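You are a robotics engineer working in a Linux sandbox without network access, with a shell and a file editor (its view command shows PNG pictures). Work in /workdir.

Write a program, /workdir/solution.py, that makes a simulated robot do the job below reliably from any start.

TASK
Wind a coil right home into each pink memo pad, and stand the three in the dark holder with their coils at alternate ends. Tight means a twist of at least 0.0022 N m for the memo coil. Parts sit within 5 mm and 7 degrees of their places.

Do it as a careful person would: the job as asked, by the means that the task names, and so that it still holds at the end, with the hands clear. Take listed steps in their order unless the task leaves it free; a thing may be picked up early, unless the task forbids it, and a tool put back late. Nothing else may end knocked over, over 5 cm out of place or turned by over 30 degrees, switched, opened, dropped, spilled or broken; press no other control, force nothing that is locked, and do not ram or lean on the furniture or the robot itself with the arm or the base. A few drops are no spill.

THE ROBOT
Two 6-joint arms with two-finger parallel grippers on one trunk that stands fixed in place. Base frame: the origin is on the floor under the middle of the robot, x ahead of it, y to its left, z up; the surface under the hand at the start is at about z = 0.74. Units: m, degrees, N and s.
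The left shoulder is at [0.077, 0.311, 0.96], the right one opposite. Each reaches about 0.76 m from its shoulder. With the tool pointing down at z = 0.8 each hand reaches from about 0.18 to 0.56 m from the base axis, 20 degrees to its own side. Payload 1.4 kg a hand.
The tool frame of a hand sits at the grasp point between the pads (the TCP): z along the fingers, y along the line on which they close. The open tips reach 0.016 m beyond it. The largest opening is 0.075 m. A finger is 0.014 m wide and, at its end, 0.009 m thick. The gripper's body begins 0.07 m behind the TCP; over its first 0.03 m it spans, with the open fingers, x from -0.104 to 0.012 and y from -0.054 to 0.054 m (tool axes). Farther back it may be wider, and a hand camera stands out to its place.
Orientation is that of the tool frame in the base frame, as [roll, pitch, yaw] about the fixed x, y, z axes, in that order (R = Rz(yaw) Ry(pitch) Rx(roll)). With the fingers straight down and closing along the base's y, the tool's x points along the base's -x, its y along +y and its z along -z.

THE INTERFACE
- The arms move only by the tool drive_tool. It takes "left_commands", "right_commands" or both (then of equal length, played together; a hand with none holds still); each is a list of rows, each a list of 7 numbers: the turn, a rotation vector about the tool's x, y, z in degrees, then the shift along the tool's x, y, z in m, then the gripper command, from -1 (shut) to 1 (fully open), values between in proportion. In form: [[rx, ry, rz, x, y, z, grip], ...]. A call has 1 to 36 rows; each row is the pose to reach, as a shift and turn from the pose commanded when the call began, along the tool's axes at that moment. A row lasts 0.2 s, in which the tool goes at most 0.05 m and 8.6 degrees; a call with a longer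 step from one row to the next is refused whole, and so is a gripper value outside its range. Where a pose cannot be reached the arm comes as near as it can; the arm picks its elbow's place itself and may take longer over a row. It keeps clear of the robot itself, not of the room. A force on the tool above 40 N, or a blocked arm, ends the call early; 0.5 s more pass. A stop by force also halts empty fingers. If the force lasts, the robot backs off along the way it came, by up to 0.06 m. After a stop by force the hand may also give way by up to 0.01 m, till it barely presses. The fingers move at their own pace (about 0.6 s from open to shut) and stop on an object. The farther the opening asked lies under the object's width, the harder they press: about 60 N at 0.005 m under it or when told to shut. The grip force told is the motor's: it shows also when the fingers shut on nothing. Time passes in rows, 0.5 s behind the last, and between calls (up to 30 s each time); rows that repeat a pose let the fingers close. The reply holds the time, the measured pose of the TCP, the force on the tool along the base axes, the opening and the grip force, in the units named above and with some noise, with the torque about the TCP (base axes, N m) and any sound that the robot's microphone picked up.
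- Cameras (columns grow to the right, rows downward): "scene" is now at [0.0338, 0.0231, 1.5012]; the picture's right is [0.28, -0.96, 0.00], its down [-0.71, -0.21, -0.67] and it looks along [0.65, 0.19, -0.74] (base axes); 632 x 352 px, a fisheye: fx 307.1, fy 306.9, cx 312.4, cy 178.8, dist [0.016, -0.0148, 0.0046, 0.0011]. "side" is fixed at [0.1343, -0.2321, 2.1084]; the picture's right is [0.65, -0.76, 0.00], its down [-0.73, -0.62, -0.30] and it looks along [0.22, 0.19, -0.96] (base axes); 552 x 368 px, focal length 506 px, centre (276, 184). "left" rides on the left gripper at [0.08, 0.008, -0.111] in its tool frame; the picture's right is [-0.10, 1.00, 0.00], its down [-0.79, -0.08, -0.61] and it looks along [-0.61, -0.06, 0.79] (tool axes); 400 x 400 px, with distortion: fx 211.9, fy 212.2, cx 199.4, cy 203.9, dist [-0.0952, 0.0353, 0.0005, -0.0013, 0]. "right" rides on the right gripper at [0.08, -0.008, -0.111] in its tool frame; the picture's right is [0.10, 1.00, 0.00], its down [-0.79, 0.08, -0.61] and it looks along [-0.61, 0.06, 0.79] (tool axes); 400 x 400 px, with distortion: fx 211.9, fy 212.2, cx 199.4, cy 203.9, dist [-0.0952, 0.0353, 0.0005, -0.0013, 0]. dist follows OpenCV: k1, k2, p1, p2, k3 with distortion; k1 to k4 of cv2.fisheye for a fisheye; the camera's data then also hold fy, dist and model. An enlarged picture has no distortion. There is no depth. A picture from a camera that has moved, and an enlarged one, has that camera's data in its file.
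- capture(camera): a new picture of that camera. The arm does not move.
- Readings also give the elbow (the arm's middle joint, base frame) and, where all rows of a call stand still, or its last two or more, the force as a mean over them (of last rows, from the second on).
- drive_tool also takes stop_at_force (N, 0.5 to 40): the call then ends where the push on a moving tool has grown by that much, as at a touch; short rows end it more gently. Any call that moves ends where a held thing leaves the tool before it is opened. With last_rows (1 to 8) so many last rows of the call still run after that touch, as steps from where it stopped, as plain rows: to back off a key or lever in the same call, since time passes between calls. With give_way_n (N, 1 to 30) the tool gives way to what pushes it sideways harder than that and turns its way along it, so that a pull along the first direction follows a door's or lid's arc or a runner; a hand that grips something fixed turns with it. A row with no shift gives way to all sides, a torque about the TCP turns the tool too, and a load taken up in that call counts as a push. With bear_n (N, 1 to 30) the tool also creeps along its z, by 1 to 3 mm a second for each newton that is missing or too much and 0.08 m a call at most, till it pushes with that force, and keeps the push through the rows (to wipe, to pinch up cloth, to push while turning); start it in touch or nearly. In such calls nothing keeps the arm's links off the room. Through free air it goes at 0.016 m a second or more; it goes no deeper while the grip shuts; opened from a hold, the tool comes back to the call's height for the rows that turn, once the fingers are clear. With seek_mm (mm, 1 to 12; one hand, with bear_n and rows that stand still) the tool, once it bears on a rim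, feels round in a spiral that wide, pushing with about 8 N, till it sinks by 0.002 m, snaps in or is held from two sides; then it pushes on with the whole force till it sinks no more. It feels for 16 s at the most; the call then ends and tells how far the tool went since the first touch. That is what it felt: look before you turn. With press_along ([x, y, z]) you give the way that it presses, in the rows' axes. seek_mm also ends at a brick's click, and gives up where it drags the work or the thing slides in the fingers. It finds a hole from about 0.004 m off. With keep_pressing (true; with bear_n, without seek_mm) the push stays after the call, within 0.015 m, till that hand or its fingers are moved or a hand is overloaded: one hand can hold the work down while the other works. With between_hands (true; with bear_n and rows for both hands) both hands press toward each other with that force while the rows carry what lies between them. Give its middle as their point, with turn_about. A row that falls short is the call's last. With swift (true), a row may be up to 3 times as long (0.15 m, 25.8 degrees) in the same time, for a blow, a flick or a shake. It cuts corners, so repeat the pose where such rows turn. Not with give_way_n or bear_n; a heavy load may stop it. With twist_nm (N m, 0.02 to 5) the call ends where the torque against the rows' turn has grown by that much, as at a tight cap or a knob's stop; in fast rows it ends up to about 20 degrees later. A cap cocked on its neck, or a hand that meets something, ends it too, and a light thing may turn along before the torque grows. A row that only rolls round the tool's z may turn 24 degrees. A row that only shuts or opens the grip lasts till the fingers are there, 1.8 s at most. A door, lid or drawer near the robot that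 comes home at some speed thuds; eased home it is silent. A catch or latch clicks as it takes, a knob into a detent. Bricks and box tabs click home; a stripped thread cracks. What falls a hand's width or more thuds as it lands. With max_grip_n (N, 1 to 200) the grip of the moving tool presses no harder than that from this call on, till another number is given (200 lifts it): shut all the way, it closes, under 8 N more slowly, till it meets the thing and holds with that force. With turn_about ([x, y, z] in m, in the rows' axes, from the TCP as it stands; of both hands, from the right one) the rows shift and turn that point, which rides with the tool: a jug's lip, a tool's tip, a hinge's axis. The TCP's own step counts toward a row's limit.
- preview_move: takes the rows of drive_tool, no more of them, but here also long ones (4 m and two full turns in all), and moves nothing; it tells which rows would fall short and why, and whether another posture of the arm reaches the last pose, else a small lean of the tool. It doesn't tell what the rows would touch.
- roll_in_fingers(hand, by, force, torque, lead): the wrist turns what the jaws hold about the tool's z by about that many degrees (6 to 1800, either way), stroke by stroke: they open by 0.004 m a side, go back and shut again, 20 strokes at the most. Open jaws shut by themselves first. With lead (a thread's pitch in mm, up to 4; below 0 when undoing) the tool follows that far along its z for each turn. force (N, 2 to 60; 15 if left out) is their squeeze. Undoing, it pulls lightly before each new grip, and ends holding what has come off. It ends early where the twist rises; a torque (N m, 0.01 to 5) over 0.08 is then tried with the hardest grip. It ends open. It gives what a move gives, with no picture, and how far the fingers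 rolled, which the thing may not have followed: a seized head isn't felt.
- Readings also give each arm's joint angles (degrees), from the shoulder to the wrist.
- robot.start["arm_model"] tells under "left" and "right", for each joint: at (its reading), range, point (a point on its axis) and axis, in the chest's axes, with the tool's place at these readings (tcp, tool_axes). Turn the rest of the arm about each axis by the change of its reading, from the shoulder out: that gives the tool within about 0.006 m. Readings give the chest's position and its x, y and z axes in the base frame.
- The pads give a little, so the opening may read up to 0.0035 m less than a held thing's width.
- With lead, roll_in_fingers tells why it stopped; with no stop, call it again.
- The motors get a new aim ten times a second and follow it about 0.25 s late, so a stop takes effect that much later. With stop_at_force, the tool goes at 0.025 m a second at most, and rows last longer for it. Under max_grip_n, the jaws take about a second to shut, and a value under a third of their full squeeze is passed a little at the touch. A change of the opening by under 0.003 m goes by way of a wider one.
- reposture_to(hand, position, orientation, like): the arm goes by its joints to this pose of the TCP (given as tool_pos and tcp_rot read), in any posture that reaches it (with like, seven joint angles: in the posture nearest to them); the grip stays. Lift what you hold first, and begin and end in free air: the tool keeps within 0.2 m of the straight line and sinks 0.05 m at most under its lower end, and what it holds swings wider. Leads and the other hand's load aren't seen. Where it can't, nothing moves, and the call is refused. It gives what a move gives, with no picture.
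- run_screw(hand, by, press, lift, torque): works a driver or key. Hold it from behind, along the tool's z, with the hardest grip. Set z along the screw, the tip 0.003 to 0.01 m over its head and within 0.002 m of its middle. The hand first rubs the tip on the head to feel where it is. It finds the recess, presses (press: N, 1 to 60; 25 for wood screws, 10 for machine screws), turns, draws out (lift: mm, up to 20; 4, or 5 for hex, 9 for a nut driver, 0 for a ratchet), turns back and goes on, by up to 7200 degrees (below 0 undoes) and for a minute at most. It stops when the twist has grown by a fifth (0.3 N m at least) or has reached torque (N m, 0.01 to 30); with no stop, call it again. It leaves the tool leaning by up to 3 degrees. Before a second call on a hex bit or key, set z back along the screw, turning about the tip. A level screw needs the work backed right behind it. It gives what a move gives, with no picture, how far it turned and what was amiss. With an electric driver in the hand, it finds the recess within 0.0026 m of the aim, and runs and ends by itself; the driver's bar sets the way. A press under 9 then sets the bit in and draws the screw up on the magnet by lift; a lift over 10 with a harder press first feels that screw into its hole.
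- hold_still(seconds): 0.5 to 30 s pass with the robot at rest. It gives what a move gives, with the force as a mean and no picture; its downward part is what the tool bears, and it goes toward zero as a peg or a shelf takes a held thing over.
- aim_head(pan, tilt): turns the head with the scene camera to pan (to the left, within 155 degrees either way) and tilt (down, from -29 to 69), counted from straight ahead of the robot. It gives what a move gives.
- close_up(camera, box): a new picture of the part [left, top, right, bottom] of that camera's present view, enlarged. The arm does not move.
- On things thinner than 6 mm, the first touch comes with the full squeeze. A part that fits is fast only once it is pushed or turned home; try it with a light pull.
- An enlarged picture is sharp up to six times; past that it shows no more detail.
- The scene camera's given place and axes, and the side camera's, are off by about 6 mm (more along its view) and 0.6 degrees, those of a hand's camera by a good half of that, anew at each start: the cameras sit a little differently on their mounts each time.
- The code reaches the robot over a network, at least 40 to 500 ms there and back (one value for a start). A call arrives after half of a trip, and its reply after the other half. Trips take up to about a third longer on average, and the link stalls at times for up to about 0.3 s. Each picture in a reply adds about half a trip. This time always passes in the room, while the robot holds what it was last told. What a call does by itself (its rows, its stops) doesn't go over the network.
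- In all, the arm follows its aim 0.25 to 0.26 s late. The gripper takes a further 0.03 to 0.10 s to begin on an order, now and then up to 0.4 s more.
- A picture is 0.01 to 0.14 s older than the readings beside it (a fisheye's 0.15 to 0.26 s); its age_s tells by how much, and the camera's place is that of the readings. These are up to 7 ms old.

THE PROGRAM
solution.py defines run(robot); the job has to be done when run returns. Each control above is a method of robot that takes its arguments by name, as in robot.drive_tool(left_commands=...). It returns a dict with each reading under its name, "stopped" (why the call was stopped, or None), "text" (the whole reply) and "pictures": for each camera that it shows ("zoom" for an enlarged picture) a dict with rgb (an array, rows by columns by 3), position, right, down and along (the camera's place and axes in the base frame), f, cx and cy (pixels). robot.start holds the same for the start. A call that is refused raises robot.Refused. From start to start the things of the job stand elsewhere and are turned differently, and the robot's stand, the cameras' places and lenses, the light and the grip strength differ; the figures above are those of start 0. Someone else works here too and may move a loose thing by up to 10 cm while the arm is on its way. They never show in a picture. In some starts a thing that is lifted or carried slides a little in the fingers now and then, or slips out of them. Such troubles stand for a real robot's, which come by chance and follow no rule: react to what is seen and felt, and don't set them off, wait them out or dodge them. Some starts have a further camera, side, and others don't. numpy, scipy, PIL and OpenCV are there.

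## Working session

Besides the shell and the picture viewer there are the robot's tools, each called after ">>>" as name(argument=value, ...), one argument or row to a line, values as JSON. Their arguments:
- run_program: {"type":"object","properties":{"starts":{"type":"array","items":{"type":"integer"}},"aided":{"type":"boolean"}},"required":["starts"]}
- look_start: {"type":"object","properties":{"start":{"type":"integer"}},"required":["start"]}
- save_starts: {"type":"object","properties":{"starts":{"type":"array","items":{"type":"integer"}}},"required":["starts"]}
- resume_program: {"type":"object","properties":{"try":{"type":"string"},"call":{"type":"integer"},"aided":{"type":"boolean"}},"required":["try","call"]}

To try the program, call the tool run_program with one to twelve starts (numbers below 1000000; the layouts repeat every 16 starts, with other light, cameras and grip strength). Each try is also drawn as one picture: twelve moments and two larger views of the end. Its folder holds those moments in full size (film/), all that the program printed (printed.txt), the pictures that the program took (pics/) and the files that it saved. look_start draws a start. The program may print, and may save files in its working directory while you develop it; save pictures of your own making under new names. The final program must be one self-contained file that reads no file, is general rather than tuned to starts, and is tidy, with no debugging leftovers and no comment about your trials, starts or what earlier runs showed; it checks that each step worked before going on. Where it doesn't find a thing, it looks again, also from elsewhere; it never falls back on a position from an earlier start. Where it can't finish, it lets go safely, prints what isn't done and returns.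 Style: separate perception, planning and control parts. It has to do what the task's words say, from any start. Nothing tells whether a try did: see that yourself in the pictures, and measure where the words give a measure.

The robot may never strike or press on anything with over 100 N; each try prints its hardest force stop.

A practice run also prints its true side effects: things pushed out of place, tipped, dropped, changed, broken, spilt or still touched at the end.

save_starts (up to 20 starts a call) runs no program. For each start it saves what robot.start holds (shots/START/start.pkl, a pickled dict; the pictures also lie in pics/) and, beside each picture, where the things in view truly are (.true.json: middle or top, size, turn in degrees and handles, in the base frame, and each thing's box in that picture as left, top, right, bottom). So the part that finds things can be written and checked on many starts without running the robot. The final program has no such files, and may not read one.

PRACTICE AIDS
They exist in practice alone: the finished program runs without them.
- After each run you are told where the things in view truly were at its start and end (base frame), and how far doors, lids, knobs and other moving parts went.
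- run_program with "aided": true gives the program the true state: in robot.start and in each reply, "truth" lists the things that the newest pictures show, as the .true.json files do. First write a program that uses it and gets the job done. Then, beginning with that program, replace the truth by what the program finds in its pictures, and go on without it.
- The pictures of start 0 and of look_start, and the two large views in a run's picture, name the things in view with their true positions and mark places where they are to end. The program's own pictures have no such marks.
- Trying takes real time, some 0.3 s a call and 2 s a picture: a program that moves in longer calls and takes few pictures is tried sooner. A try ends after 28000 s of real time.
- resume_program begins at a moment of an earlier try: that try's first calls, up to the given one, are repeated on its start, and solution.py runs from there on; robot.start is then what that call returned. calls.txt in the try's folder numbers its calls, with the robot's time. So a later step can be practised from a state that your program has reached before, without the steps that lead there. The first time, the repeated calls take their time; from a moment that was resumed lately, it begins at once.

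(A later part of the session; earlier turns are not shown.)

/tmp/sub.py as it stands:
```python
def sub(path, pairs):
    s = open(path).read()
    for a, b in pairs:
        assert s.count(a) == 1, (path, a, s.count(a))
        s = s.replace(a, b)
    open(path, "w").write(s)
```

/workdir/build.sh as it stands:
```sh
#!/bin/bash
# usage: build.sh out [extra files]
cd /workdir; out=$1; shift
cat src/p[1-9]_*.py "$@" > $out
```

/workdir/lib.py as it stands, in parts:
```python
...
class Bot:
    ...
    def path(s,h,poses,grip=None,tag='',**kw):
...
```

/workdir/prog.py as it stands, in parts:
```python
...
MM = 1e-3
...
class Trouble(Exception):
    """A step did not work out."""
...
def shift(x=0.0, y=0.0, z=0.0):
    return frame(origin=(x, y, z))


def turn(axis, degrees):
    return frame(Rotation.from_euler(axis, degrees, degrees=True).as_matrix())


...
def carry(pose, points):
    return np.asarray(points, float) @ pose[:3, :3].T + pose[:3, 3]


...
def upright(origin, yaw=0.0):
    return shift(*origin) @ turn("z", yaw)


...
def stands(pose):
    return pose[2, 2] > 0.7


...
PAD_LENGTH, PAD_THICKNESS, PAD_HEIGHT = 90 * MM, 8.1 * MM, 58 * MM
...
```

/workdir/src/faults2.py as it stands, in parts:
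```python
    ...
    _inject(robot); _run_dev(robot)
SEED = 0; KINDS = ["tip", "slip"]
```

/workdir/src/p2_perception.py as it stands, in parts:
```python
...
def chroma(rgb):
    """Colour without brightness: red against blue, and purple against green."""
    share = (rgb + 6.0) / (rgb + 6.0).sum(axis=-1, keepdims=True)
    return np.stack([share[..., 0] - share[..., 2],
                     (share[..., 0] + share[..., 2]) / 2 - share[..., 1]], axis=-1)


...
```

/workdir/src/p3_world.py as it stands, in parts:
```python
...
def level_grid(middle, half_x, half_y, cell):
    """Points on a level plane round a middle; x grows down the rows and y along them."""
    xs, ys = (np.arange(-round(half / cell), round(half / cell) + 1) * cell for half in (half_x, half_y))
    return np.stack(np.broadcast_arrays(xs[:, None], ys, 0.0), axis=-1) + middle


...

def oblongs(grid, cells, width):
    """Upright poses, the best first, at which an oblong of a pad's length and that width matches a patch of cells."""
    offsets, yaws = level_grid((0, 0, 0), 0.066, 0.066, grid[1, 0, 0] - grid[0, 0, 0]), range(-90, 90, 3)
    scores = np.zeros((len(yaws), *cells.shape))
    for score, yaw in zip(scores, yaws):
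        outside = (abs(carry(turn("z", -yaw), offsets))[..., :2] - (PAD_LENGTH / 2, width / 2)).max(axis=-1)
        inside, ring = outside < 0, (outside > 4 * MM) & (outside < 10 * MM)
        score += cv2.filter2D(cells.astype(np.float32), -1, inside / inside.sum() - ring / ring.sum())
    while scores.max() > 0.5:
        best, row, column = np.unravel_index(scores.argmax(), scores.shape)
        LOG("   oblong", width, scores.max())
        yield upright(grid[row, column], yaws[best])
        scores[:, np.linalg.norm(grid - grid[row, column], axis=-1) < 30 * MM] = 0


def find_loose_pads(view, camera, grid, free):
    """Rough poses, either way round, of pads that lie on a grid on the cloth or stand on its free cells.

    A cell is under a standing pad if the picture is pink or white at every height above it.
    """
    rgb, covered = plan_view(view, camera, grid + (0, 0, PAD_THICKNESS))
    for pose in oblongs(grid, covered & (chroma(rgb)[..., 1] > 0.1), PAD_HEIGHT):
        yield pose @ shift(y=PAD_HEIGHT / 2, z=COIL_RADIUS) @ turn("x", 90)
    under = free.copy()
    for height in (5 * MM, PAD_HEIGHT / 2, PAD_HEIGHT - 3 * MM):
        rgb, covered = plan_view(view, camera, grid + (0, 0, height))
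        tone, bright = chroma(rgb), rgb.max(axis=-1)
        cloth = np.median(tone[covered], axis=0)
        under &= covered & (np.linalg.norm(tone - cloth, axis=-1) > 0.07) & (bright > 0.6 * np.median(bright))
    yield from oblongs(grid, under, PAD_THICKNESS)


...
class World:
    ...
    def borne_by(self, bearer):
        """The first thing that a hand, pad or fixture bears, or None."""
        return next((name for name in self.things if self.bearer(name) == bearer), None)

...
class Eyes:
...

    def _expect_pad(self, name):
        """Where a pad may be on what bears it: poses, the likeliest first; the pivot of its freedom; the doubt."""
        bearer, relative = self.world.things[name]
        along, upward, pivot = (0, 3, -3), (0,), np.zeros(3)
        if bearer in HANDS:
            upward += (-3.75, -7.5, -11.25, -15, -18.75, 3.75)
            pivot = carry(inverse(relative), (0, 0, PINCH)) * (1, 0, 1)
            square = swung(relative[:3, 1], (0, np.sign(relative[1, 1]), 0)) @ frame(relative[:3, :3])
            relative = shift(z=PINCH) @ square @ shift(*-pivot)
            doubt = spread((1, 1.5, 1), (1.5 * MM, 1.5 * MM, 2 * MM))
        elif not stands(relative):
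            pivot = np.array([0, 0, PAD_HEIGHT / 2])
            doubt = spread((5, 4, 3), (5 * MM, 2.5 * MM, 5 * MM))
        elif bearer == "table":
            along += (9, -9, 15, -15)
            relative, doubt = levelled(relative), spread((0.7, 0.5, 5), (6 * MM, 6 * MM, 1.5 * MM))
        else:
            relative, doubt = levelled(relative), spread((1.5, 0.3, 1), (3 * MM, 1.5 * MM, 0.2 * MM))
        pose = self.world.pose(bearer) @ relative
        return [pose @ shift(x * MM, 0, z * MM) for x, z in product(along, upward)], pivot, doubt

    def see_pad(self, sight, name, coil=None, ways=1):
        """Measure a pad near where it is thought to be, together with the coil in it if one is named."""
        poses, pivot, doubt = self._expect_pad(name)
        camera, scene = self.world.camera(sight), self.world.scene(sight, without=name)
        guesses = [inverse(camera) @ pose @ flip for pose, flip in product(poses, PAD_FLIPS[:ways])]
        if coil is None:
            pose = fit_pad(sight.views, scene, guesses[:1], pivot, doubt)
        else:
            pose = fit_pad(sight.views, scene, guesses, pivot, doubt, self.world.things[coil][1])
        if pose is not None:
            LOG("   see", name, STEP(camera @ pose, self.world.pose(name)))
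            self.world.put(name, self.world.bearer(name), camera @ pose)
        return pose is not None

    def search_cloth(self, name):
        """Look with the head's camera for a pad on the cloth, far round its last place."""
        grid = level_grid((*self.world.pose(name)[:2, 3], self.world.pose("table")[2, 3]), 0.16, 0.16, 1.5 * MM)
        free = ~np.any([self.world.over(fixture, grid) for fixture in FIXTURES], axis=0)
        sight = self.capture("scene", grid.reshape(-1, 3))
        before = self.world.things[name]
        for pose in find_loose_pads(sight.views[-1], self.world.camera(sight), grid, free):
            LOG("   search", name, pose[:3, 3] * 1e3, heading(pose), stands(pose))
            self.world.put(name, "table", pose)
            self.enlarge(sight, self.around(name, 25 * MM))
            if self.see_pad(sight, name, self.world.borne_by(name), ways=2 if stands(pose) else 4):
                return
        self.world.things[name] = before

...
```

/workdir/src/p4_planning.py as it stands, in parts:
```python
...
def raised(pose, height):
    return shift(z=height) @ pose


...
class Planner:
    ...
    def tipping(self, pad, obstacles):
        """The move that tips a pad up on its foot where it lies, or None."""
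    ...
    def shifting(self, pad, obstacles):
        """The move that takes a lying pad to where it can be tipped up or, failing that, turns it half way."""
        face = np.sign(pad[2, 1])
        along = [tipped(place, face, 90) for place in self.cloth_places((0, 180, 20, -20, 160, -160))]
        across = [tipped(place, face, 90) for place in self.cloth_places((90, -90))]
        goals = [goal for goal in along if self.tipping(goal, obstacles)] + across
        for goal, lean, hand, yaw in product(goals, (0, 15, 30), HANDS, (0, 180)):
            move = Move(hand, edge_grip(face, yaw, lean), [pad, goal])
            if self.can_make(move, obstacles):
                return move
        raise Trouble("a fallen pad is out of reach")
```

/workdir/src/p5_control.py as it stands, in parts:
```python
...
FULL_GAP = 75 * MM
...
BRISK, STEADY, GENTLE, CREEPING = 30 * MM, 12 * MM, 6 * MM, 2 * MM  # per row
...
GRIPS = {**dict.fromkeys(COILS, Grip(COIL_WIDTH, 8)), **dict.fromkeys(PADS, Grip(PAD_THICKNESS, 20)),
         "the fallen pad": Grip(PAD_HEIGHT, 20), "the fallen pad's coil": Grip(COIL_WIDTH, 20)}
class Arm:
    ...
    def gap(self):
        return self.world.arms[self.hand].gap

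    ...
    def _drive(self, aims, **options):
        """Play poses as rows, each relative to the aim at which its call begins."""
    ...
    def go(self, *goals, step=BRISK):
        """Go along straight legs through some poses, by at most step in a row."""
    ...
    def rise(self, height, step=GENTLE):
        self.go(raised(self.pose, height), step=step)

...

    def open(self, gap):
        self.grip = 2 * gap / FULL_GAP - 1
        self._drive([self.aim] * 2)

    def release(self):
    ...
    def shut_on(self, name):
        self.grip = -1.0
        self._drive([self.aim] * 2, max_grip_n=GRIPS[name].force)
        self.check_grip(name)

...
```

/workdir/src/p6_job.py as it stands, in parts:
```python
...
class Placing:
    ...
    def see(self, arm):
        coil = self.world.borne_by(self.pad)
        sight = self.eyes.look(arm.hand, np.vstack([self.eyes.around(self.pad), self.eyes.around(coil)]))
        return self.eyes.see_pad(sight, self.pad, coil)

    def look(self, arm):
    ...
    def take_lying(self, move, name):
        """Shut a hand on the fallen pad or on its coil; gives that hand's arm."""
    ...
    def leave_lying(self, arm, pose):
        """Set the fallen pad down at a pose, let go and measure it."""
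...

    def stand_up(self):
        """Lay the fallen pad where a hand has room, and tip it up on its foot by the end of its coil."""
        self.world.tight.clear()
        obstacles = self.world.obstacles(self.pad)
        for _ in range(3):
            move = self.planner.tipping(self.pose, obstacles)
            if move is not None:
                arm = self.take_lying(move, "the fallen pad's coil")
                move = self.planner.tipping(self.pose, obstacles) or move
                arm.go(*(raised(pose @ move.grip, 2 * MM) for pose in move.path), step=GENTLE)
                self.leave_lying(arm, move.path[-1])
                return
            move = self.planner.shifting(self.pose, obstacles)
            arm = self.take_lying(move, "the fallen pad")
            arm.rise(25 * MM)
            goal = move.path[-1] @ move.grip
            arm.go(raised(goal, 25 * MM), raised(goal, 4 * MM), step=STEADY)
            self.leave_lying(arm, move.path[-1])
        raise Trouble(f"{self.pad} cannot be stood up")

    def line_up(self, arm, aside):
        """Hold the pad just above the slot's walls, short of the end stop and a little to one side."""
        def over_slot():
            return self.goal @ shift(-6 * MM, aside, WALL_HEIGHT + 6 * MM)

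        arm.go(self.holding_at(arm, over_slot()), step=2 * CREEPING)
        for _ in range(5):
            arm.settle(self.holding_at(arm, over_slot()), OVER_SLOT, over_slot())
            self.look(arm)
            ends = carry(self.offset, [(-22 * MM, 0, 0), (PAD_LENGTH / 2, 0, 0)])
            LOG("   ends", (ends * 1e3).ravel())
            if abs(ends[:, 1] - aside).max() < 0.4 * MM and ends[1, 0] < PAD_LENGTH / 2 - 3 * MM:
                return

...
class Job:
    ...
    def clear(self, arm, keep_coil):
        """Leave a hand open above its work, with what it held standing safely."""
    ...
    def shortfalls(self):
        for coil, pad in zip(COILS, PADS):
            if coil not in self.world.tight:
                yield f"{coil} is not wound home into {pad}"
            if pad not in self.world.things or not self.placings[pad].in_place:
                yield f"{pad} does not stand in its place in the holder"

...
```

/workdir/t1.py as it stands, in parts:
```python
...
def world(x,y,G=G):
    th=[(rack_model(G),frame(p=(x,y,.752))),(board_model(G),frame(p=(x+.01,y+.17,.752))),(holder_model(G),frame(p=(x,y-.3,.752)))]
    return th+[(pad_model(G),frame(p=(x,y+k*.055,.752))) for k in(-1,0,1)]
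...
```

```bash
cd /workdir && python3 - <<'E'
import sys; sys.path.insert(0,'/tmp')
from sub import sub
s=open('src/p3_world.py').read()
a=s.index('def oblongs('); b=s.index('def find_loose_pads')
s=s[:a]+'''def best_oblong(grid, cells, width):
    """The upright pose at which an oblong of a pad's length and that width matches a patch of cells, or None."""
    offsets = level_grid((0, 0, 0), 0.066, 0.066, grid[1, 0, 0] - grid[0, 0, 0])
    best, pose = 0.65, None
    for yaw in range(-90, 90, 3):
        outside = (abs(carry(turn("z", -yaw), offsets))[..., :2] - (PAD_LENGTH / 2, width / 2)).max(axis=-1)
        inside, ring = outside < 0, (outside > 4 * MM) & (outside < 10 * MM)
        score = cv2.filter2D(cells.astype(np.float32), -1, inside / inside.sum() - ring / ring.sum())
        if score.max() > best:
            best, pose = score.max(), upright(grid[np.unravel_index(score.argmax(), score.shape)], yaw)
    return pose


'''+s[b:]
open('src/p3_world.py','w').write(s)
sub('src/p3_world.py',[
('''    """Rough poses, either way round, of pads that lie on a grid on the cloth or stand on its free cells.
''','''    """Rough poses, either way round, of a pad that lies on a grid on the cloth or stands on its free cells.
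'''),
('''    for pose in oblongs(grid, covered & (chroma(rgb)[..., 1] > 0.1), PAD_HEIGHT):
        yield pose @''','''    face = best_oblong(grid, covered & (chroma(rgb)[..., 1] > 0.1), PAD_HEIGHT)
    if face is not None:
        yield face @'''),
('''    yield from oblongs(grid, under, PAD_THICKNESS)
''','''    foot = best_oblong(grid, under, PAD_THICKNESS)
    if foot is not None:
        yield foot
'''),
('''    def _expect_pad(self, name):
        """Where a pad may be on what bears it: poses, the likeliest first; the pivot of its freedom; the doubt."""
        bearer, relative = self.world.things[name]
        along, upward, pivot = (0, 3, -3), (0,), np.zeros(3)
''','''    def _expect_pad(self, name, reach):
        """Where a pad may be on what bears it: poses, the likeliest first; the pivot of its freedom; the doubt."""
        bearer, relative = self.world.things[name]
        along, upward, pivot = (0, *range(-reach, reach + 1, 6)), (0,), np.zeros(3)
'''),
('''            along += (9, -9, 15, -15)
''',''),
('''    def see_pad(self, sight, name, coil=None, ways=1):
        """Measure a pad near where it is thought to be, together with the coil in it if one is named."""
        poses, pivot, doubt = self._expect_pad(name)
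''','''    def see_pad(self, sight, name, coil=None, reach=3, ways=1):
        """Measure a pad near where it is thought to be, together with the coil in it if one is named.

        With its coil, it is sought up to reach millimetres along itself, and so many ways round.
        """
        poses, pivot, doubt = self._expect_pad(name, reach)
'''),
('''            if self.see_pad(sight, name, self.world.borne_by(name), ways=2 if stands(pose) else 4):
''','''            reach, ways = (33, 2) if stands(pose) else (3, 4)
            if self.see_pad(sight, name, self.world.borne_by(name), reach, ways):
'''),
])
sub('src/p4_planning.py',[
('''        goals = [goal for goal in along if self.tipping(goal, obstacles)] + across
''','''        goals = [goal for goal in along
                 if all(self.tipping(shift(x=x) @ goal, obstacles) for x in (-8 * MM, 8 * MM))] + across
'''),
])
sub('src/p5_control.py',[
('''    def open(self, gap):
        self.grip = 2 * gap / FULL_GAP - 1
        self._drive([self.aim] * 2)
''','''    def _work_fingers(self, grip, gap, **options):
        """Give the fingers an order, and more time if they are late in getting to a gap."""
        self.grip = grip
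        for _ in range(2):
            self._drive([self.aim] * 2, **options)
            if abs(self.gap - gap) < 3 * MM:
                return

    def open(self, gap):
        self._work_fingers(2 * gap / FULL_GAP - 1, gap)
'''),
('''        self.grip = -1.0
        self._drive([self.aim] * 2, max_grip_n=GRIPS[name].force)
''','''        self._work_fingers(-1.0, GRIPS[name].width, max_grip_n=GRIPS[name].force)
'''),
])
s=open('src/p6_job.py').read()
a=s.index('    def stand_up('); b=s.index('    def line_up(')
s=s[:a]+'''    def shift_over(self, move):
        arm = self.take_lying(move, "the fallen pad")
        goal = move.path[-1] @ move.grip
        arm.rise(25 * MM)
        arm.go(raised(goal, 25 * MM), raised(goal, 4 * MM), step=STEADY)
        self.leave_lying(arm, move.path[-1])

    def tip_up(self, move):
        """The hand aims a little low: with its foot off the cloth, the pad would swing round on the coil."""
        arm = self.take_lying(move, "the fallen pad's coil")
        arm.go(*(raised(pose @ move.grip, -5 * MM) for pose in move.path[1:]), step=GENTLE)
        self.leave_lying(arm, move.path[-1])

    def stand_up(self):
        """Lay the fallen pad where a hand has room, and tip it up on its foot by the end of its coil."""
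        self.world.tight.clear()
        obstacles = self.world.obstacles(self.pad)
        for _ in range(3):
            move = self.planner.tipping(self.pose, obstacles)
            if move is not None:
                return self.tip_up(move)
            self.shift_over(self.planner.shifting(self.pose, obstacles))
        raise Trouble(f"{self.pad} cannot be stood up")

'''+s[b:]
open('src/p6_job.py','w').write(s)
sub('src/p6_job.py',[
('''        return self.eyes.see_pad(sight, self.pad, coil)
''','''        reaches = (3,) if arm.is_shut else (15 if self.world.bearer(self.pad) == "table" else 3, 45)
        return any(self.eyes.see_pad(sight, self.pad, coil, reach) for reach in reaches)
'''),
])
E
./dv.sh; (for i in 0 1; do timeout 550 python3 reach4.py $i > /tmp/r4_$i.txt 2>&1 & done; wait; cat /tmp/r4_[01].txt)
```

```text
0.515 0.03 {'Sr0 Tl': 5, 'Sr0 Tr': 3, 'Sl0 Tl': 5, 'Sl0 Tr': 1} 2.2s
0.515 0.13 {'Sl0 Tl': 4, 'Sr0 Tl': 2, 'Sl30 Tr': 2, 'Sr0 Tr': 1, 'Sr15 Tl': 2, 'Sl0 Tr': 3} 1.8s
0.465 0.18 {'Sl0 Tr': 7, 'Sl0 Tl': 3, 'Tr': 1, 'Sr30 Sr0 Tr': 1, 'Sl15 Tr': 1, 'Sr0 Tl': 1} 1.2s
0.515 0.03 {'Sl0 Tr': 2, 'Sl30 Tl': 1, 'Sr0 Tr': 4, 'Sr0 Tl': 4, 'Sr15 Tr': 1, 'Sl0 Tl': 2} 2.3s
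0.515 0.13 {'Sr0 Tl': 4, 'Sl15 Tr': 3, 'Sl0 Tl': 2, 'Sl0 Tr': 3, 'Sr15 Tl': 1, 'Tl': 1} 1.7s
0.465 0.18 {'Sl0 Tr': 7, 'Tl': 1, 'Sl0 Tl': 4, 'Sl15 Tr': 1, 'Sr0 Tl': 1} 1.2s
```

```bash
cd /workdir && python3 - <<'E'
import sys; sys.path.insert(0,'/tmp')
from sub import sub
sub('src/p6_job.py',[
('''        reaches = (3,) if arm.is_shut else (15 if self.world.bearer(self.pad) == "table" else 3, 45)
        return any(self.eyes.see_pad(sight, self.pad, coil, reach) for reach in reaches)
''','''        return any(self.eyes.see_pad(sight, self.pad, coil, reach) for reach in ((3,) if arm.is_shut else (9, 45)))
'''),
('''f"{coil} is not wound home into {pad}"''','''f"{coil} is not known to be wound home into {pad}"'''),
])
sub('src/faults2.py',[('SEED = 0','SEED = 1')])
E
./build.sh solution.py src/dev.py src/faults2.py && python3 -c "import ast;ast.parse(open('solution.py').read())"
```

```text
(no output)
```

>>> run_program(
  starts=[16,17,18,19,20,21,26,28,29,30,31,23],
  aided=true,
)

```text
start 16: the program ran to its end; ended at 1872 s after 790 calls; force stops 0; side effects: none; picture: runs/028_start16/film.png
truly, at the start (base frame, m): punched memo pad middle [0.515, -0.025, 0.781], turned 0.0 degrees; punched memo pad middle [0.515, 0.03, 0.781], turned 0.0 degrees; punched memo pad middle [0.515, 0.085, 0.781], turned 0.0 degrees; memo coil middle [0.475, 0.2, 0.79], turned -90.0 degrees; memo coil middle [0.525, 0.2, 0.79], turned -90.0 degrees; memo coil middle [0.575, 0.2, 0.79], turned -90.0 degrees
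truly, at the end (base frame, m): punched memo pad middle [0.513, -0.304, 0.781], turned 0.0 degrees; punched memo pad middle [0.517, -0.27, 0.781], turned 180.0 degrees; punched memo pad middle [0.513, -0.236, 0.781], turned 0.0 degrees; memo coil middle [0.469, -0.304, 0.792], turned -80.0 degrees; memo coil middle [0.561, -0.27, 0.792], turned 112.0 degrees; memo coil middle [0.469, -0.236, 0.792], turned -30.0 degrees
Trying again: injected slip
Trying again: injected drop
Trying again: injected slip
Done: three bound pads stand in the holder.
real 2259 s

start 17: the program ran to its end; ended at 1927 s after 838 calls; force stops 0; side effects: none; picture: runs/028_start17/film.png
truly, at the start (base frame, m): punched memo pad middle [0.515, -0.025, 0.781], turned 0.0 degrees; punched memo pad middle [0.515, 0.03, 0.781], turned 0.0 degrees; punched memo pad middle [0.515, 0.085, 0.781], turned 0.0 degrees; memo coil middle [0.475, 0.2, 0.79], turned -90.0 degrees; memo coil middle [0.525, 0.2, 0.79], turned -90.0 degrees; memo coil middle [0.575, 0.2, 0.79], turned -90.0 degrees; leaflet middle [0.74, -0.173, 0.873], turned -88.0 degrees
truly, at the end (base frame, m): punched memo pad middle [0.516, -0.304, 0.781], turned -1.0 degrees; punched memo pad middle [0.516, -0.27, 0.781], turned 179.0 degrees; punched memo pad middle [0.516, -0.236, 0.781], turned -1.0 degrees; memo coil middle [0.472, -0.304, 0.792], turned -77.0 degrees; memo coil middle [0.56, -0.271, 0.792], turned 109.0 degrees; memo coil middle [0.472, -0.235, 0.792], turned -71.0 degrees
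Trying again: injected drop
Trying again: pad 1 was not found
Trying again: injected drop
Trying again: injected drop
Done: three bound pads stand in the holder.
real 2259 s

start 18: the program ran to its end; ended at 2163 s after 902 calls; force stops 0; side effects: none; picture: runs/028_start18/film.png
truly, at the start (base frame, m): punched memo pad middle [0.515, 0.025, 0.781], turned 0.0 degrees; punched memo pad middle [0.515, 0.08, 0.781], turned 0.0 degrees; punched memo pad middle [0.515, 0.135, 0.781], turned 0.0 degrees; memo coil middle [0.475, 0.25, 0.79], turned -90.0 degrees; memo coil middle [0.525, 0.25, 0.79], turned -90.0 degrees; memo coil middle [0.575, 0.25, 0.79], turned -90.0 degrees
truly, at the end (base frame, m): punched memo pad middle [0.515, -0.254, 0.781], turned -1.0 degrees; punched memo pad middle [0.514, -0.22, 0.781], turned 179.0 degrees; punched memo pad middle [0.516, -0.186, 0.781], turned -1.0 degrees; memo coil middle [0.471, -0.253, 0.792], turned -70.0 degrees; memo coil middle [0.558, -0.221, 0.792], turned 110.0 degrees; memo coil middle [0.472, -0.185, 0.792], turned -51.0 degrees
Trying again: injected drop
Trying again: pad 1 was not found
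Trying again: injected drop
Trying again: pad 3 was not found
Trying again: injected slip
Trying again: the right arm was stopped: stopped in row 10 (right hand): the held thing left the tool; the commanded pose is now the measured one
Done: three bound pads stand in the holder.
real 2458 s

start 19: the program ran to its end; ended at 1668 s after 674 calls; force stops 0; side effects: none; picture: runs/028_start19/film.png
truly, at the start (base frame, m): punched memo pad middle [0.515, 0.075, 0.781], turned 0.0 degrees; punched memo pad middle [0.515, 0.13, 0.781], turned 0.0 degrees; punched memo pad middle [0.515, 0.185, 0.781], turned 0.0 degrees; memo coil middle [0.475, 0.3, 0.79], turned -90.0 degrees; memo coil middle [0.525, 0.3, 0.79], turned -90.0 degrees; memo coil middle [0.575, 0.3, 0.79], turned -90.0 degrees
truly, at the end (base frame, m): punched memo pad middle [0.513, -0.204, 0.781], turned -1.0 degrees; punched memo pad middle [0.515, -0.17, 0.781], turned 180.0 degrees; punched memo pad middle [0.513, -0.136, 0.781], turned -1.0 degrees; memo coil middle [0.469, -0.203, 0.792], turned -66.0 degrees; memo coil middle [0.559, -0.17, 0.792], turned 110.0 degrees; memo coil middle [0.469, -0.136, 0.792], turned -70.0 degrees
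Trying again: injected slip
Trying again: injected drop
Trying again: injected slip
Done: three bound pads stand in the holder.
real 2032 s

start 20: the program ran to its end; ended at 2010 s after 850 calls; force stops 0; side effects: none; picture: runs/028_start20/film.png
truly, at the start (base frame, m): punched memo pad middle [0.515, 0.025, 0.781], turned 0.0 degrees; punched memo pad middle [0.515, 0.08, 0.781], turned 0.0 degrees; punched memo pad middle [0.515, 0.135, 0.781], turned 0.0 degrees; memo coil middle [0.475, 0.25, 0.79], turned -90.0 degrees; memo coil middle [0.525, 0.25, 0.79], turned -90.0 degrees; memo coil middle [0.575, 0.25, 0.79], turned -90.0 degrees
truly, at the end (base frame, m): punched memo pad middle [0.513, -0.254, 0.781], turned 0.0 degrees; punched memo pad middle [0.514, -0.22, 0.781], turned 180.0 degrees; punched memo pad middle [0.513, -0.186, 0.781], turned 0.0 degrees; memo coil middle [0.469, -0.254, 0.792], turned -70.0 degrees; memo coil middle [0.558, -0.22, 0.792], turned 111.0 degrees; memo coil middle [0.469, -0.186, 0.792], turned -68.0 degrees
Trying again: injected slip
Trying again: injected drop
Trying again: pad 3 was not found
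Trying again: injected drop
Trying again: the right arm was stopped: stopped in row 24 (right hand): the held thing left the tool; the commanded pose is now the measured one
Trying again: the right arm was stopped: stopped in row 14 (right hand): the held thing left the tool; the commanded pose is now the measured one
Done: three bound pads stand in the holder.
real 2330 s

start 21: the program ran to its end; ended at 1642 s after 687 calls; force stops 0; side effects: none; picture: runs/028_start21/film.png
truly, at the start (base frame, m): punched memo pad middle [0.515, 0.025, 0.781], turned 0.0 degrees; punched memo pad middle [0.515, 0.08, 0.781], turned 0.0 degrees; punched memo pad middle [0.515, 0.135, 0.781], turned 0.0 degrees; memo coil middle [0.475, 0.25, 0.79], turned -90.0 degrees; memo coil middle [0.525, 0.25, 0.79], turned -90.0 degrees; memo coil middle [0.575, 0.25, 0.79], turned -90.0 degrees
truly, at the end (base frame, m): punched memo pad middle [0.512, -0.255, 0.781], turned 0.0 degrees; punched memo pad middle [0.502, 0.08, 0.781], turned -1.0 degrees; punched memo pad middle [0.404, 0.139, 0.775], turned 0.0 degrees; memo coil middle [0.468, -0.255, 0.794], turned 33.0 degrees; memo coil middle [0.458, 0.081, 0.792], turned -70.0 degrees; memo coil middle [0.359, 0.14, 0.78], turned -68.0 degrees
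Trying again: the left arm was stopped: stopped in row 25 (left hand): the held thing left the tool; the commanded pose is now the measured one
Trying again: the left arm was stopped: stopped in row 19 (left hand): the held thing left the tool; the commanded pose is now the measured one
Trying again: injected drop
Trying again: pad 1 cannot be stood up
Trying again: pad 1 cannot be stood up
Trying again: injected slip
Trying again: pad 3 was not found
Trying again: pad 3 was not found
Trying again: pad 3 was not found
Giving up: pad 3 was not found
Not done: coil 1 is not known to be wound home into pad 1; coil 2 is not known to be wound home into pad 2; pad 2 does not stand in its place in the holder; coil 3 is not known to be wound home into pad 3; pad 3 does not stand in its place in the holder
real 2061 s

start 26: the program ran to its end; ended at 1119 s after 401 calls; force stops 0; side effects: none; picture: runs/028_start26/film.png
truly, at the start (base frame, m): punched memo pad middle [0.465, 0.125, 0.781], turned 0.0 degrees; punched memo pad middle [0.465, 0.18, 0.781], turned 0.0 degrees; punched memo pad middle [0.465, 0.235, 0.781], turned 0.0 degrees; memo coil middle [0.425, 0.35, 0.79], turned -90.0 degrees; memo coil middle [0.475, 0.35, 0.79], turned -90.0 degrees; memo coil middle [0.525, 0.35, 0.79], turned -90.0 degrees
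truly, at the end (base frame, m): punched memo pad middle [0.371, 0.125, 0.777], turned -1.0 degrees; punched memo pad middle [0.458, 0.18, 0.781], turned -1.0 degrees; punched memo pad middle [0.459, 0.235, 0.781], turned -1.0 degrees; memo coil middle [0.326, 0.125, 0.78], turned -70.0 degrees; memo coil middle [0.414, 0.181, 0.792], turned -70.0 degrees; memo coil middle [0.415, 0.236, 0.792], turned -67.0 degrees
Trying again: injected slip
Trying again: pad 1 was not found
Trying again: pad 1 was not found
Trying again: pad 1 was not found
Giving up: pad 1 was not found
Not done: coil 1 is not known to be wound home into pad 1; pad 1 does not stand in its place in the holder; coil 2 is not known to be wound home into pad 2; pad 2 does not stand in its place in the holder; coil 3 is not known to be wound home into pad 3; pad 3 does not stand in its place in the holder
real 1320 s

start 28: the program ran to its end; ended at 1748 s after 704 calls; force stops 0; side effects: memo coil is still touched; picture: runs/028_start28/film.png
truly, at the start (base frame, m): punched memo pad middle [0.515, -0.025, 0.781], turned 0.0 degrees; punched memo pad middle [0.515, 0.03, 0.781], turned 0.0 degrees; punched memo pad middle [0.515, 0.085, 0.781], turned 0.0 degrees; memo coil middle [0.475, 0.2, 0.79], turned -90.0 degrees; memo coil middle [0.525, 0.2, 0.79], turned -90.0 degrees; memo coil middle [0.575, 0.2, 0.79], turned -90.0 degrees
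truly, at the end (base frame, m): punched memo pad middle [0.513, -0.305, 0.781], turned 0.0 degrees; punched memo pad middle [0.201, -0.478, 0.964], turned -168.0 degrees; punched memo pad middle [0.514, -0.236, 0.781], turned 0.0 degrees; memo coil middle [0.469, -0.304, 0.792], turned -76.0 degrees; memo coil middle [0.245, -0.47, 0.953], turned 129.0 degrees; memo coil middle [0.47, -0.236, 0.792], turned -30.0 degrees
Trying again: injected drop
Trying again: pad 1 cannot be stood up
Trying again: pad 1 cannot be stood up
Trying again: injected slip
Trying again: injected slide
Trying again: pad 2 is not between the fingers
Trying again: pad 2 is not between the fingers
Trying again: pad 2 is not between the fingers
Giving up: pad 2 is not between the fingers
Not done: coil 1 is not known to be wound home into pad 1; coil 2 is not known to be wound home into pad 2; pad 2 does not stand in its place in the holder; coil 3 is not known to be wound home into pad 3
real 1959 s

start 29: the program ran to its end; ended at 1391 s after 457 calls; force stops 0; side effects: none; picture: runs/028_start29/film.png
truly, at the start (base frame, m): punched memo pad middle [0.465, 0.125, 0.781], turned 0.0 degrees; punched memo pad middle [0.465, 0.18, 0.781], turned 0.0 degrees; punched memo pad middle [0.465, 0.235, 0.781], turned 0.0 degrees; memo coil middle [0.425, 0.35, 0.79], turned -90.0 degrees; memo coil middle [0.475, 0.35, 0.79], turned -90.0 degrees; memo coil middle [0.525, 0.35, 0.79], turned -90.0 degrees
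truly, at the end (base frame, m): punched memo pad middle [0.392, 0.126, 0.781], turned -2.0 degrees; punched memo pad middle [0.466, 0.18, 0.781], turned -1.0 degrees; punched memo pad middle [0.466, 0.235, 0.781], turned -1.0 degrees; memo coil middle [0.347, 0.128, 0.779], turned -73.0 degrees; memo coil middle [0.422, 0.181, 0.792], turned -70.0 degrees; memo coil middle [0.422, 0.236, 0.792], turned -71.0 degrees
Trying again: injected slip
Trying again: pad 1 was not found
Trying again: pad 1 was not found
Trying again: pad 1 was not found
Giving up: pad 1 was not found
Not done: coil 1 is not known to be wound home into pad 1; pad 1 does not stand in its place in the holder; coil 2 is not known to be wound home into pad 2; pad 2 does not stand in its place in the holder; coil 3 is not known to be wound home into pad 3; pad 3 does not stand in its place in the holder
real 1637 s

start 30: the program ran to its end; ended at 1498 s after 580 calls; force stops 0; side effects: memo coil is still touched; picture: runs/028_start30/film.png
truly, at the start (base frame, m): punched memo pad middle [0.515, 0.075, 0.781], turned 0.0 degrees; punched memo pad middle [0.515, 0.13, 0.781], turned 0.0 degrees; punched memo pad middle [0.515, 0.185, 0.781], turned 0.0 degrees; memo coil middle [0.475, 0.3, 0.79], turned -90.0 degrees; memo coil middle [0.525, 0.3, 0.79], turned -90.0 degrees; memo coil middle [0.575, 0.3, 0.79], turned -90.0 degrees
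truly, at the end (base frame, m): punched memo pad middle [0.514, -0.204, 0.781], turned 0.0 degrees; punched memo pad middle [0.23, -0.466, 0.955], turned -179.0 degrees; punched memo pad middle [0.514, -0.136, 0.781], turned 0.0 degrees; memo coil middle [0.47, -0.204, 0.792], turned -65.0 degrees; memo coil middle [0.276, -0.465, 0.956], turned 119.0 degrees; memo coil middle [0.47, -0.136, 0.792], turned -70.0 degrees
Trying again: injected slip
Trying again: injected drop
Trying again: the left arm was stopped: stopped in row 18 (left hand): the held thing left the tool; the commanded pose is now the measured one
Trying again: pad 3 was not found
Trying again: injected slide
Trying again: pad 2 is not between the fingers
Trying again: pad 2 is not between the fingers
Trying again: pad 2 is not between the fingers
Giving up: pad 2 is not between the fingers
Not done: coil 1 is not known to be wound home into pad 1; coil 2 is not known to be wound home into pad 2; pad 2 does not stand in its place in the holder; coil 3 is not known to be wound home into pad 3
real 1873 s

start 31: the program ran to its end; ended at 2048 s after 883 calls; force stops 0; side effects: none; picture: runs/028_start31/film.png
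truly, at the start (base frame, m): punched memo pad middle [0.465, 0.125, 0.781], turned 0.0 degrees; punched memo pad middle [0.465, 0.18, 0.781], turned 0.0 degrees; punched memo pad middle [0.465, 0.235, 0.781], turned 0.0 degrees; memo coil middle [0.425, 0.35, 0.79], turned -90.0 degrees; memo coil middle [0.475, 0.35, 0.79], turned -90.0 degrees; memo coil middle [0.525, 0.35, 0.79], turned -90.0 degrees
truly, at the end (base frame, m): punched memo pad middle [0.463, -0.154, 0.781], turned -1.0 degrees; punched memo pad middle [0.466, -0.12, 0.781], turned 180.0 degrees; punched memo pad middle [0.463, -0.087, 0.781], turned 0.0 degrees; memo coil middle [0.419, -0.154, 0.792], turned -70.0 degrees; memo coil middle [0.51, -0.12, 0.792], turned 111.0 degrees; memo coil middle [0.419, -0.086, 0.792], turned -70.0 degrees
Trying again: injected drop
Trying again: pad 1 was not found
Trying again: injected drop
Trying again: pad 3 was not found
Trying again: injected slip
Done: three bound pads stand in the holder.
real 2398 s

start 23: the program ran to its end; ended at 1714 s after 742 calls; force stops 0; side effects: none; picture: runs/028_start23/film.png
truly, at the start (base frame, m): punched memo pad middle [0.515, 0.025, 0.781], turned 0.0 degrees; punched memo pad middle [0.515, 0.08, 0.781], turned 0.0 degrees; punched memo pad middle [0.515, 0.135, 0.781], turned 0.0 degrees; memo coil middle [0.475, 0.25, 0.79], turned -90.0 degrees; memo coil middle [0.525, 0.25, 0.79], turned -90.0 degrees; memo coil middle [0.575, 0.25, 0.79], turned -90.0 degrees
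truly, at the end (base frame, m): punched memo pad middle [0.515, -0.254, 0.781], turned -1.0 degrees; punched memo pad middle [0.515, -0.221, 0.781], turned -180.0 degrees; punched memo pad middle [0.514, -0.186, 0.781], turned -1.0 degrees; memo coil middle [0.471, -0.253, 0.792], turned -69.0 degrees; memo coil middle [0.559, -0.22, 0.792], turned 111.0 degrees; memo coil middle [0.47, -0.186, 0.792], turned -72.0 degrees
Trying again: coil 3 did not enter pad 3
Trying again: injected slip
Trying again: injected slip
Trying again: injected slip
Done: three bound pads stand in the holder.
real 2170 s
```

```bash
cd /workdir && python3 ph3.py 028 | cut -c1-120; for n in $(grep -n "left the" runs/028_start21/log.txt | cut -d: -f1); do sed -n "$((n-9)),$((n+3))p" runs/028_start21/log.txt | grep -v "capture\|      fit\|plain\|observe" | sed -E 's/truth.*pad \[[^;]*; coil/coil/' | cut -c1-190; echo; done
```

```text
028_start16 1 -69.0 -> -66.0 take pad 2 left [ 0. 0. 0.04 -0. 15. 0. ]
028_start18 2 -51.0 -> -44.0 take pad 3 right [ 0. 0. 0.04 -0. 10. 0. ]
028_start19 0 seq [-65, -65, -65, -65, -65, -65] [' wind 360 142 200', ' wind 142 -4 200', ' wind -4 0 200', ' wind -4 0
028_start21 0 -61.0 -> 33.0 take pad 1 left [ 0. 0. 0.04 -0. 20. 0. ]
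028_start21 1 -59.0 -> -55.0 bind coil 2 pad 2 Strokes(lean=15, first=80, las
028_start26 2 seq [-13, -66, -66, -66, -66, -66] [' wind 502 279 210', ' wind 279 59 210', ' wind 59 -5 210', ' wind 59 
028_start28 0 -79.0 -> -75.0 take pad 1 right [ 0. 0. 0.04 -0. 20. 0. ]
028_start30 0 seq [-65, -65, -65, -65, -65, -65] [' wind 355 132 200', ' wind 132 -2 200', ' wind -2 -4 200', ' wind -2 
028_start30 1 seq [-62, -62, -62, -62, -62, -62] [' wind 394 165 220', ' wind 165 15 220', ' wind 15 5 220', ' wind 15 5
36 coils
   see pad 2 deg [-0.03  0.03  0.05] mm [-0.25 -0.05 -0.01]
   coil [83] [85]
   see coil 2 deg [ 0.02 -0.07  0.  ] mm [ 0.18 -0.02 -0.1 ]
   coil on thread deg [  0.27  -0.22 121.43] mm [-0.31 -0.2   4.44]
   wind 293 88 200
      drive left 28 deg [ 0.07 -0.29 -0.18] mm [-0.18  0.66 -0.47] [-1.   1.6 -0.9] 0.0279 
      drive left 2 deg [0.16 0.58 0.05] mm [-1.28  1.76 -0.77] [-0.02  0.16  0.18] 0.0138 
      drive left 28 deg [-2.63  2.   31.73] mm [ -3.7  -10.42   0.96] [ 0.9 -2.   0.5] 0.0 stopped in row 25 (left hand): the held thing left the tool; the commanded pose is now the measured
      drive left 2 deg [ 0.69 -0.39  0.22] mm [-0.1  3.2 -1. ] [ 0.17 -0.69 -0.12] 0.0142 
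      drive left 8 deg [ 0.8  -0.2   0.16] mm [-1.17  3.6  -0.58] [ 0.1  0.7 -0.8] 0.0142 
bind coil 2 pad 2 Strokes(lean=15, first=80, last=-120)

   see pad 2 deg [ 0.04 -0.23  0.56] mm [-2.62 -0.24 -0.01]
   coil [62] [62]
   see coil 2 deg [  0.04  -0.12 -90.  ] mm [ 0.19  0.54 -1.67]
   coil on thread deg [ 0.51  0.06 31.43] mm [-0.12  0.35  2.77]
      drive left 15 deg [ 1.09 -0.25  0.14] mm [0.28 4.88 0.3 ] [-1.1  0.9  0. ] 0.028 
      drive left 2 deg [ 1.16 -0.36  0.31] mm [0.08 4.58 0.3 ] [-0.1   0.16  0.49] 0.014 
      drive left 28 deg [-2.5  -0.19 75.15] mm [ 4.37 -2.67  1.66] [-1.5 -0.5 -0.1] 0.0001 stopped in row 19 (left hand): the held thing left the tool; the commanded pose is now the measured
      drive left 2 deg [0.1  0.34 0.14] mm [-1.2  1.4 -0.8] [ 0.72 -0.63  0.13] 0.0139 
      drive left 8 deg [0.66 0.47 0.03] mm [-3.13  2.83 -1.61] [0.  0.3 0.1] 0.0139 
bind coil 2 pad 2 Strokes(lean=15, first=80, last=-120)
```

```bash
cd /workdir && python3 - <<'E'
import re,glob,numpy as np
allv=[]
for f in sorted(glob.glob('runs/02[78]_*/log.txt')):
    v=[]; prev=None
    for l in open(f):
        m=re.match(r'\s+drive (\w+) (\d+) deg \[.*?\] mm \[(.*?)\] \[(.*?)\] ([\d.]+)',l)
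        if not m: continue
        gap=float(m.group(5)); e=np.array(m.group(3).split(),float)
        if prev and m.group(2)=='2' and .012<gap<.015 and .026<prev[0]<.03 and prev[1]>5: v.append(prev[2])
        prev=(gap,int(m.group(2)),e)
    v=np.array(v); allv.append(v); n=np.linalg.norm(v[:,:2],axis=1)
    print(f.split('/')[1][:11],len(v),'xy %.1f %.1f'%(np.median(n),n.max()),'z %.1f %.1f'%(v[:,2].min(),v[:,2].max()),end=' | ')
E
echo; n=$(grep -n "bind coil 3" runs/028_start23/log.txt | head -2 | cut -d: -f1 | tr '\n' ' '); set -- $n; sed -n "$1,$2p" runs/028_start23/log.txt | grep -v "capture\|      fit\|plain\|observe\|   coil \[" | sed -E 's/truth.* (pad \[[^;]*;) coil.*coil.*(coil.*)/\1 \2/' | cut -c1-150 | tail -32
```

```text
027_start0 63 xy 1.0 2.4 z -2.8 1.5 | 027_start1 65 xy 0.9 2.9 z -5.1 1.9 | 027_start10 45 xy 0.7 1.9 z -0.8 1.3 | 027_start12 68 xy 1.1 2.7 z -1.1 1.7 | 027_start13 55 xy 1.2 3.2 z -2.0 1.1 | 027_start14 56 xy 0.9 1.9 z -0.9 1.7 | 027_start15 56 xy 1.1 2.3 z -1.6 1.1 | 027_start2 62 xy 0.8 1.9 z -1.5 2.2 | 027_start22 46 xy 0.9 2.0 z -1.7 1.5 | 027_start3 44 xy 1.2 2.1 z -2.4 1.2 | 027_start4 57 xy 0.9 2.1 z -1.5 2.2 | 027_start5 58 xy 1.0 2.3 z -1.1 2.2 | 028_start16 61 xy 0.8 1.5 z -1.7 1.2 | 028_start17 63 xy 1.0 2.2 z -1.1 1.4 | 028_start18 61 xy 0.6 1.8 z -1.4 1.9 | 028_start19 54 xy 1.5 3.0 z -2.1 0.3 | 028_start20 61 xy 1.3 3.9 z -3.1 1.9 | 028_start21 48 xy 1.1 4.9 z -1.4 1.8 | 028_start23 54 xy 0.8 2.4 z -1.6 1.7 | 028_start26 43 xy 0.8 1.5 z -2.2 0.6 | 028_start28 50 xy 1.0 1.9 z -1.9 1.1 | 028_start29 43 xy 1.6 2.4 z -0.7 1.6 | 028_start30 44 xy 0.6 1.6 z -0.5 1.8 | 028_start31 53 xy 0.8 1.7 z -2.0 1.6 | 
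        pad [0.515, 0.135, 0.781] y0.0 t0 f0.752; coil [0.472, 0.134, 0.85] y-67.0 t0 f0.812
   see pad 3 deg [-0.25  0.03 -0.02] mm [-0.08 -0.08 -0.02]
   see coil 3 deg [-0.09 -0.16 10.  ] mm [ 0.01 -0.09  0.34]
   coil on thread deg [-0.09 -0.55 40.1 ] mm [ 1.43 -1.18 61.36]
      drive left 2 deg [-0.09 -0.06  0.28] mm [-0.1   0.12 -0.08] [ 0.4 -0.2 -0.6] 0.0138 
      #282 close_up {'camera': 'left', 'box': [144, 117, 254, 228]}
        pad [0.515, 0.135, 0.781] y0.0 t0 f0.752; coil [0.471, 0.133, 0.85] y-67.0 t1 f0.812
   see pad 3 deg [-0.04 -0.04 -0.01] mm [0.04 0.02 0.01]
   see coil 3 deg [  0.03  -0.03 -10.  ] mm [-0.03  0.03 -0.21]
   coil on thread deg [-0.32  0.04 30.05] mm [-0.32 -2.02 60.79]
      drive left 2 deg [-0.01  0.    0.31] mm [-0.06 -0.1  -0.14] [-0.4 -0.3 -0.2] 0.0138 
      drive left 2 deg [-0.01  0.    0.31] mm [-0.43 -0.33 -0.17] [ 0.6 -0.3 -0.4] 0.0138 
      drive left 2 deg [-0.01  0.    0.31] mm [-0.9   0.85 -0.19] [ 0.6 -1.3 -0.1] 0.0138 
      drive left 2 deg [-0.01  0.    0.31] mm [-1.34  1.57 -0.26] [1.1 0.3 0. ] 0.0138 
      drive left 2 deg [-0.09 -0.2   0.15] mm [0.22 0.19 1.47] [-0.9  0.5  0.3] 0.0138 
      drive left 2 deg [-0.01  0.14  0.23] mm [ 0.07  1.07 -0.45] [ 1.3 -0.4  0.3] 0.0138 
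      drive left 2 deg [-0.01  0.14  0.23] mm [-0.29  1.05 -1.28] [ 0.4 -0.4 -0.5] 0.0138 
      drive left 2 deg [-0.01  0.    0.21] mm [ 0.02  1.19 -1.16] [-1.   0.1 -0.8] 0.0138 
      #292 close_up {'camera': 'left', 'box': [145, 116, 253, 224]}
        pad [0.515, 0.135, 0.781] y0.0 t0 f0.752; coil [0.472, 0.135, 0.85] y-67.0 t1 f0.812
   see pad 3 deg [ 0.07  0.04 -0.  ] mm [ 0.04  0.04 -0.01]
   see coil 3 deg [0.05 0.   0.  ] mm [ 0.   -0.02  0.03]
   coil on thread deg [-0.26  0.12 30.11] mm [ 0.71  0.15 60.72]
      drive left 4 deg [-0.3  -0.06  0.01] mm [0.88 0.53 1.81] [-0.1 -0.8  5.3] 0.0138 
      drive left 23 deg [-0.39 -0.84  0.25] mm [ 1.83 -1.96  4.76] [-0.9 -0.4  7.2] 0.0138 
      #296 close_up {'camera': 'left', 'box': [153, 111, 269, 226]}
        pad [0.515, 0.135, 0.781] y-1.0 t1 f0.752; coil [0.477, 0.135, 0.848] y133.0 t1 f0.81
   see pad 3 deg [-0.56 -0.14 -0.85] mm [ 0.25 -0.12  0.05]
   see coil 3 deg [0.02 0.03 0.  ] mm [ 0.08  0.09 -0.09]
   coil on thread deg [   1.07   -0.32 -128.79] mm [ 6.33 -1.15 58.76]
      drive left 31 deg [0.32 0.04 0.08] mm [-0.4   1.28 -1.29] [ 0.1  0.1 -1. ] 0.0138 
bind coil 3 pad 3 Strokes(lean=15, first=80, last=-120)
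```

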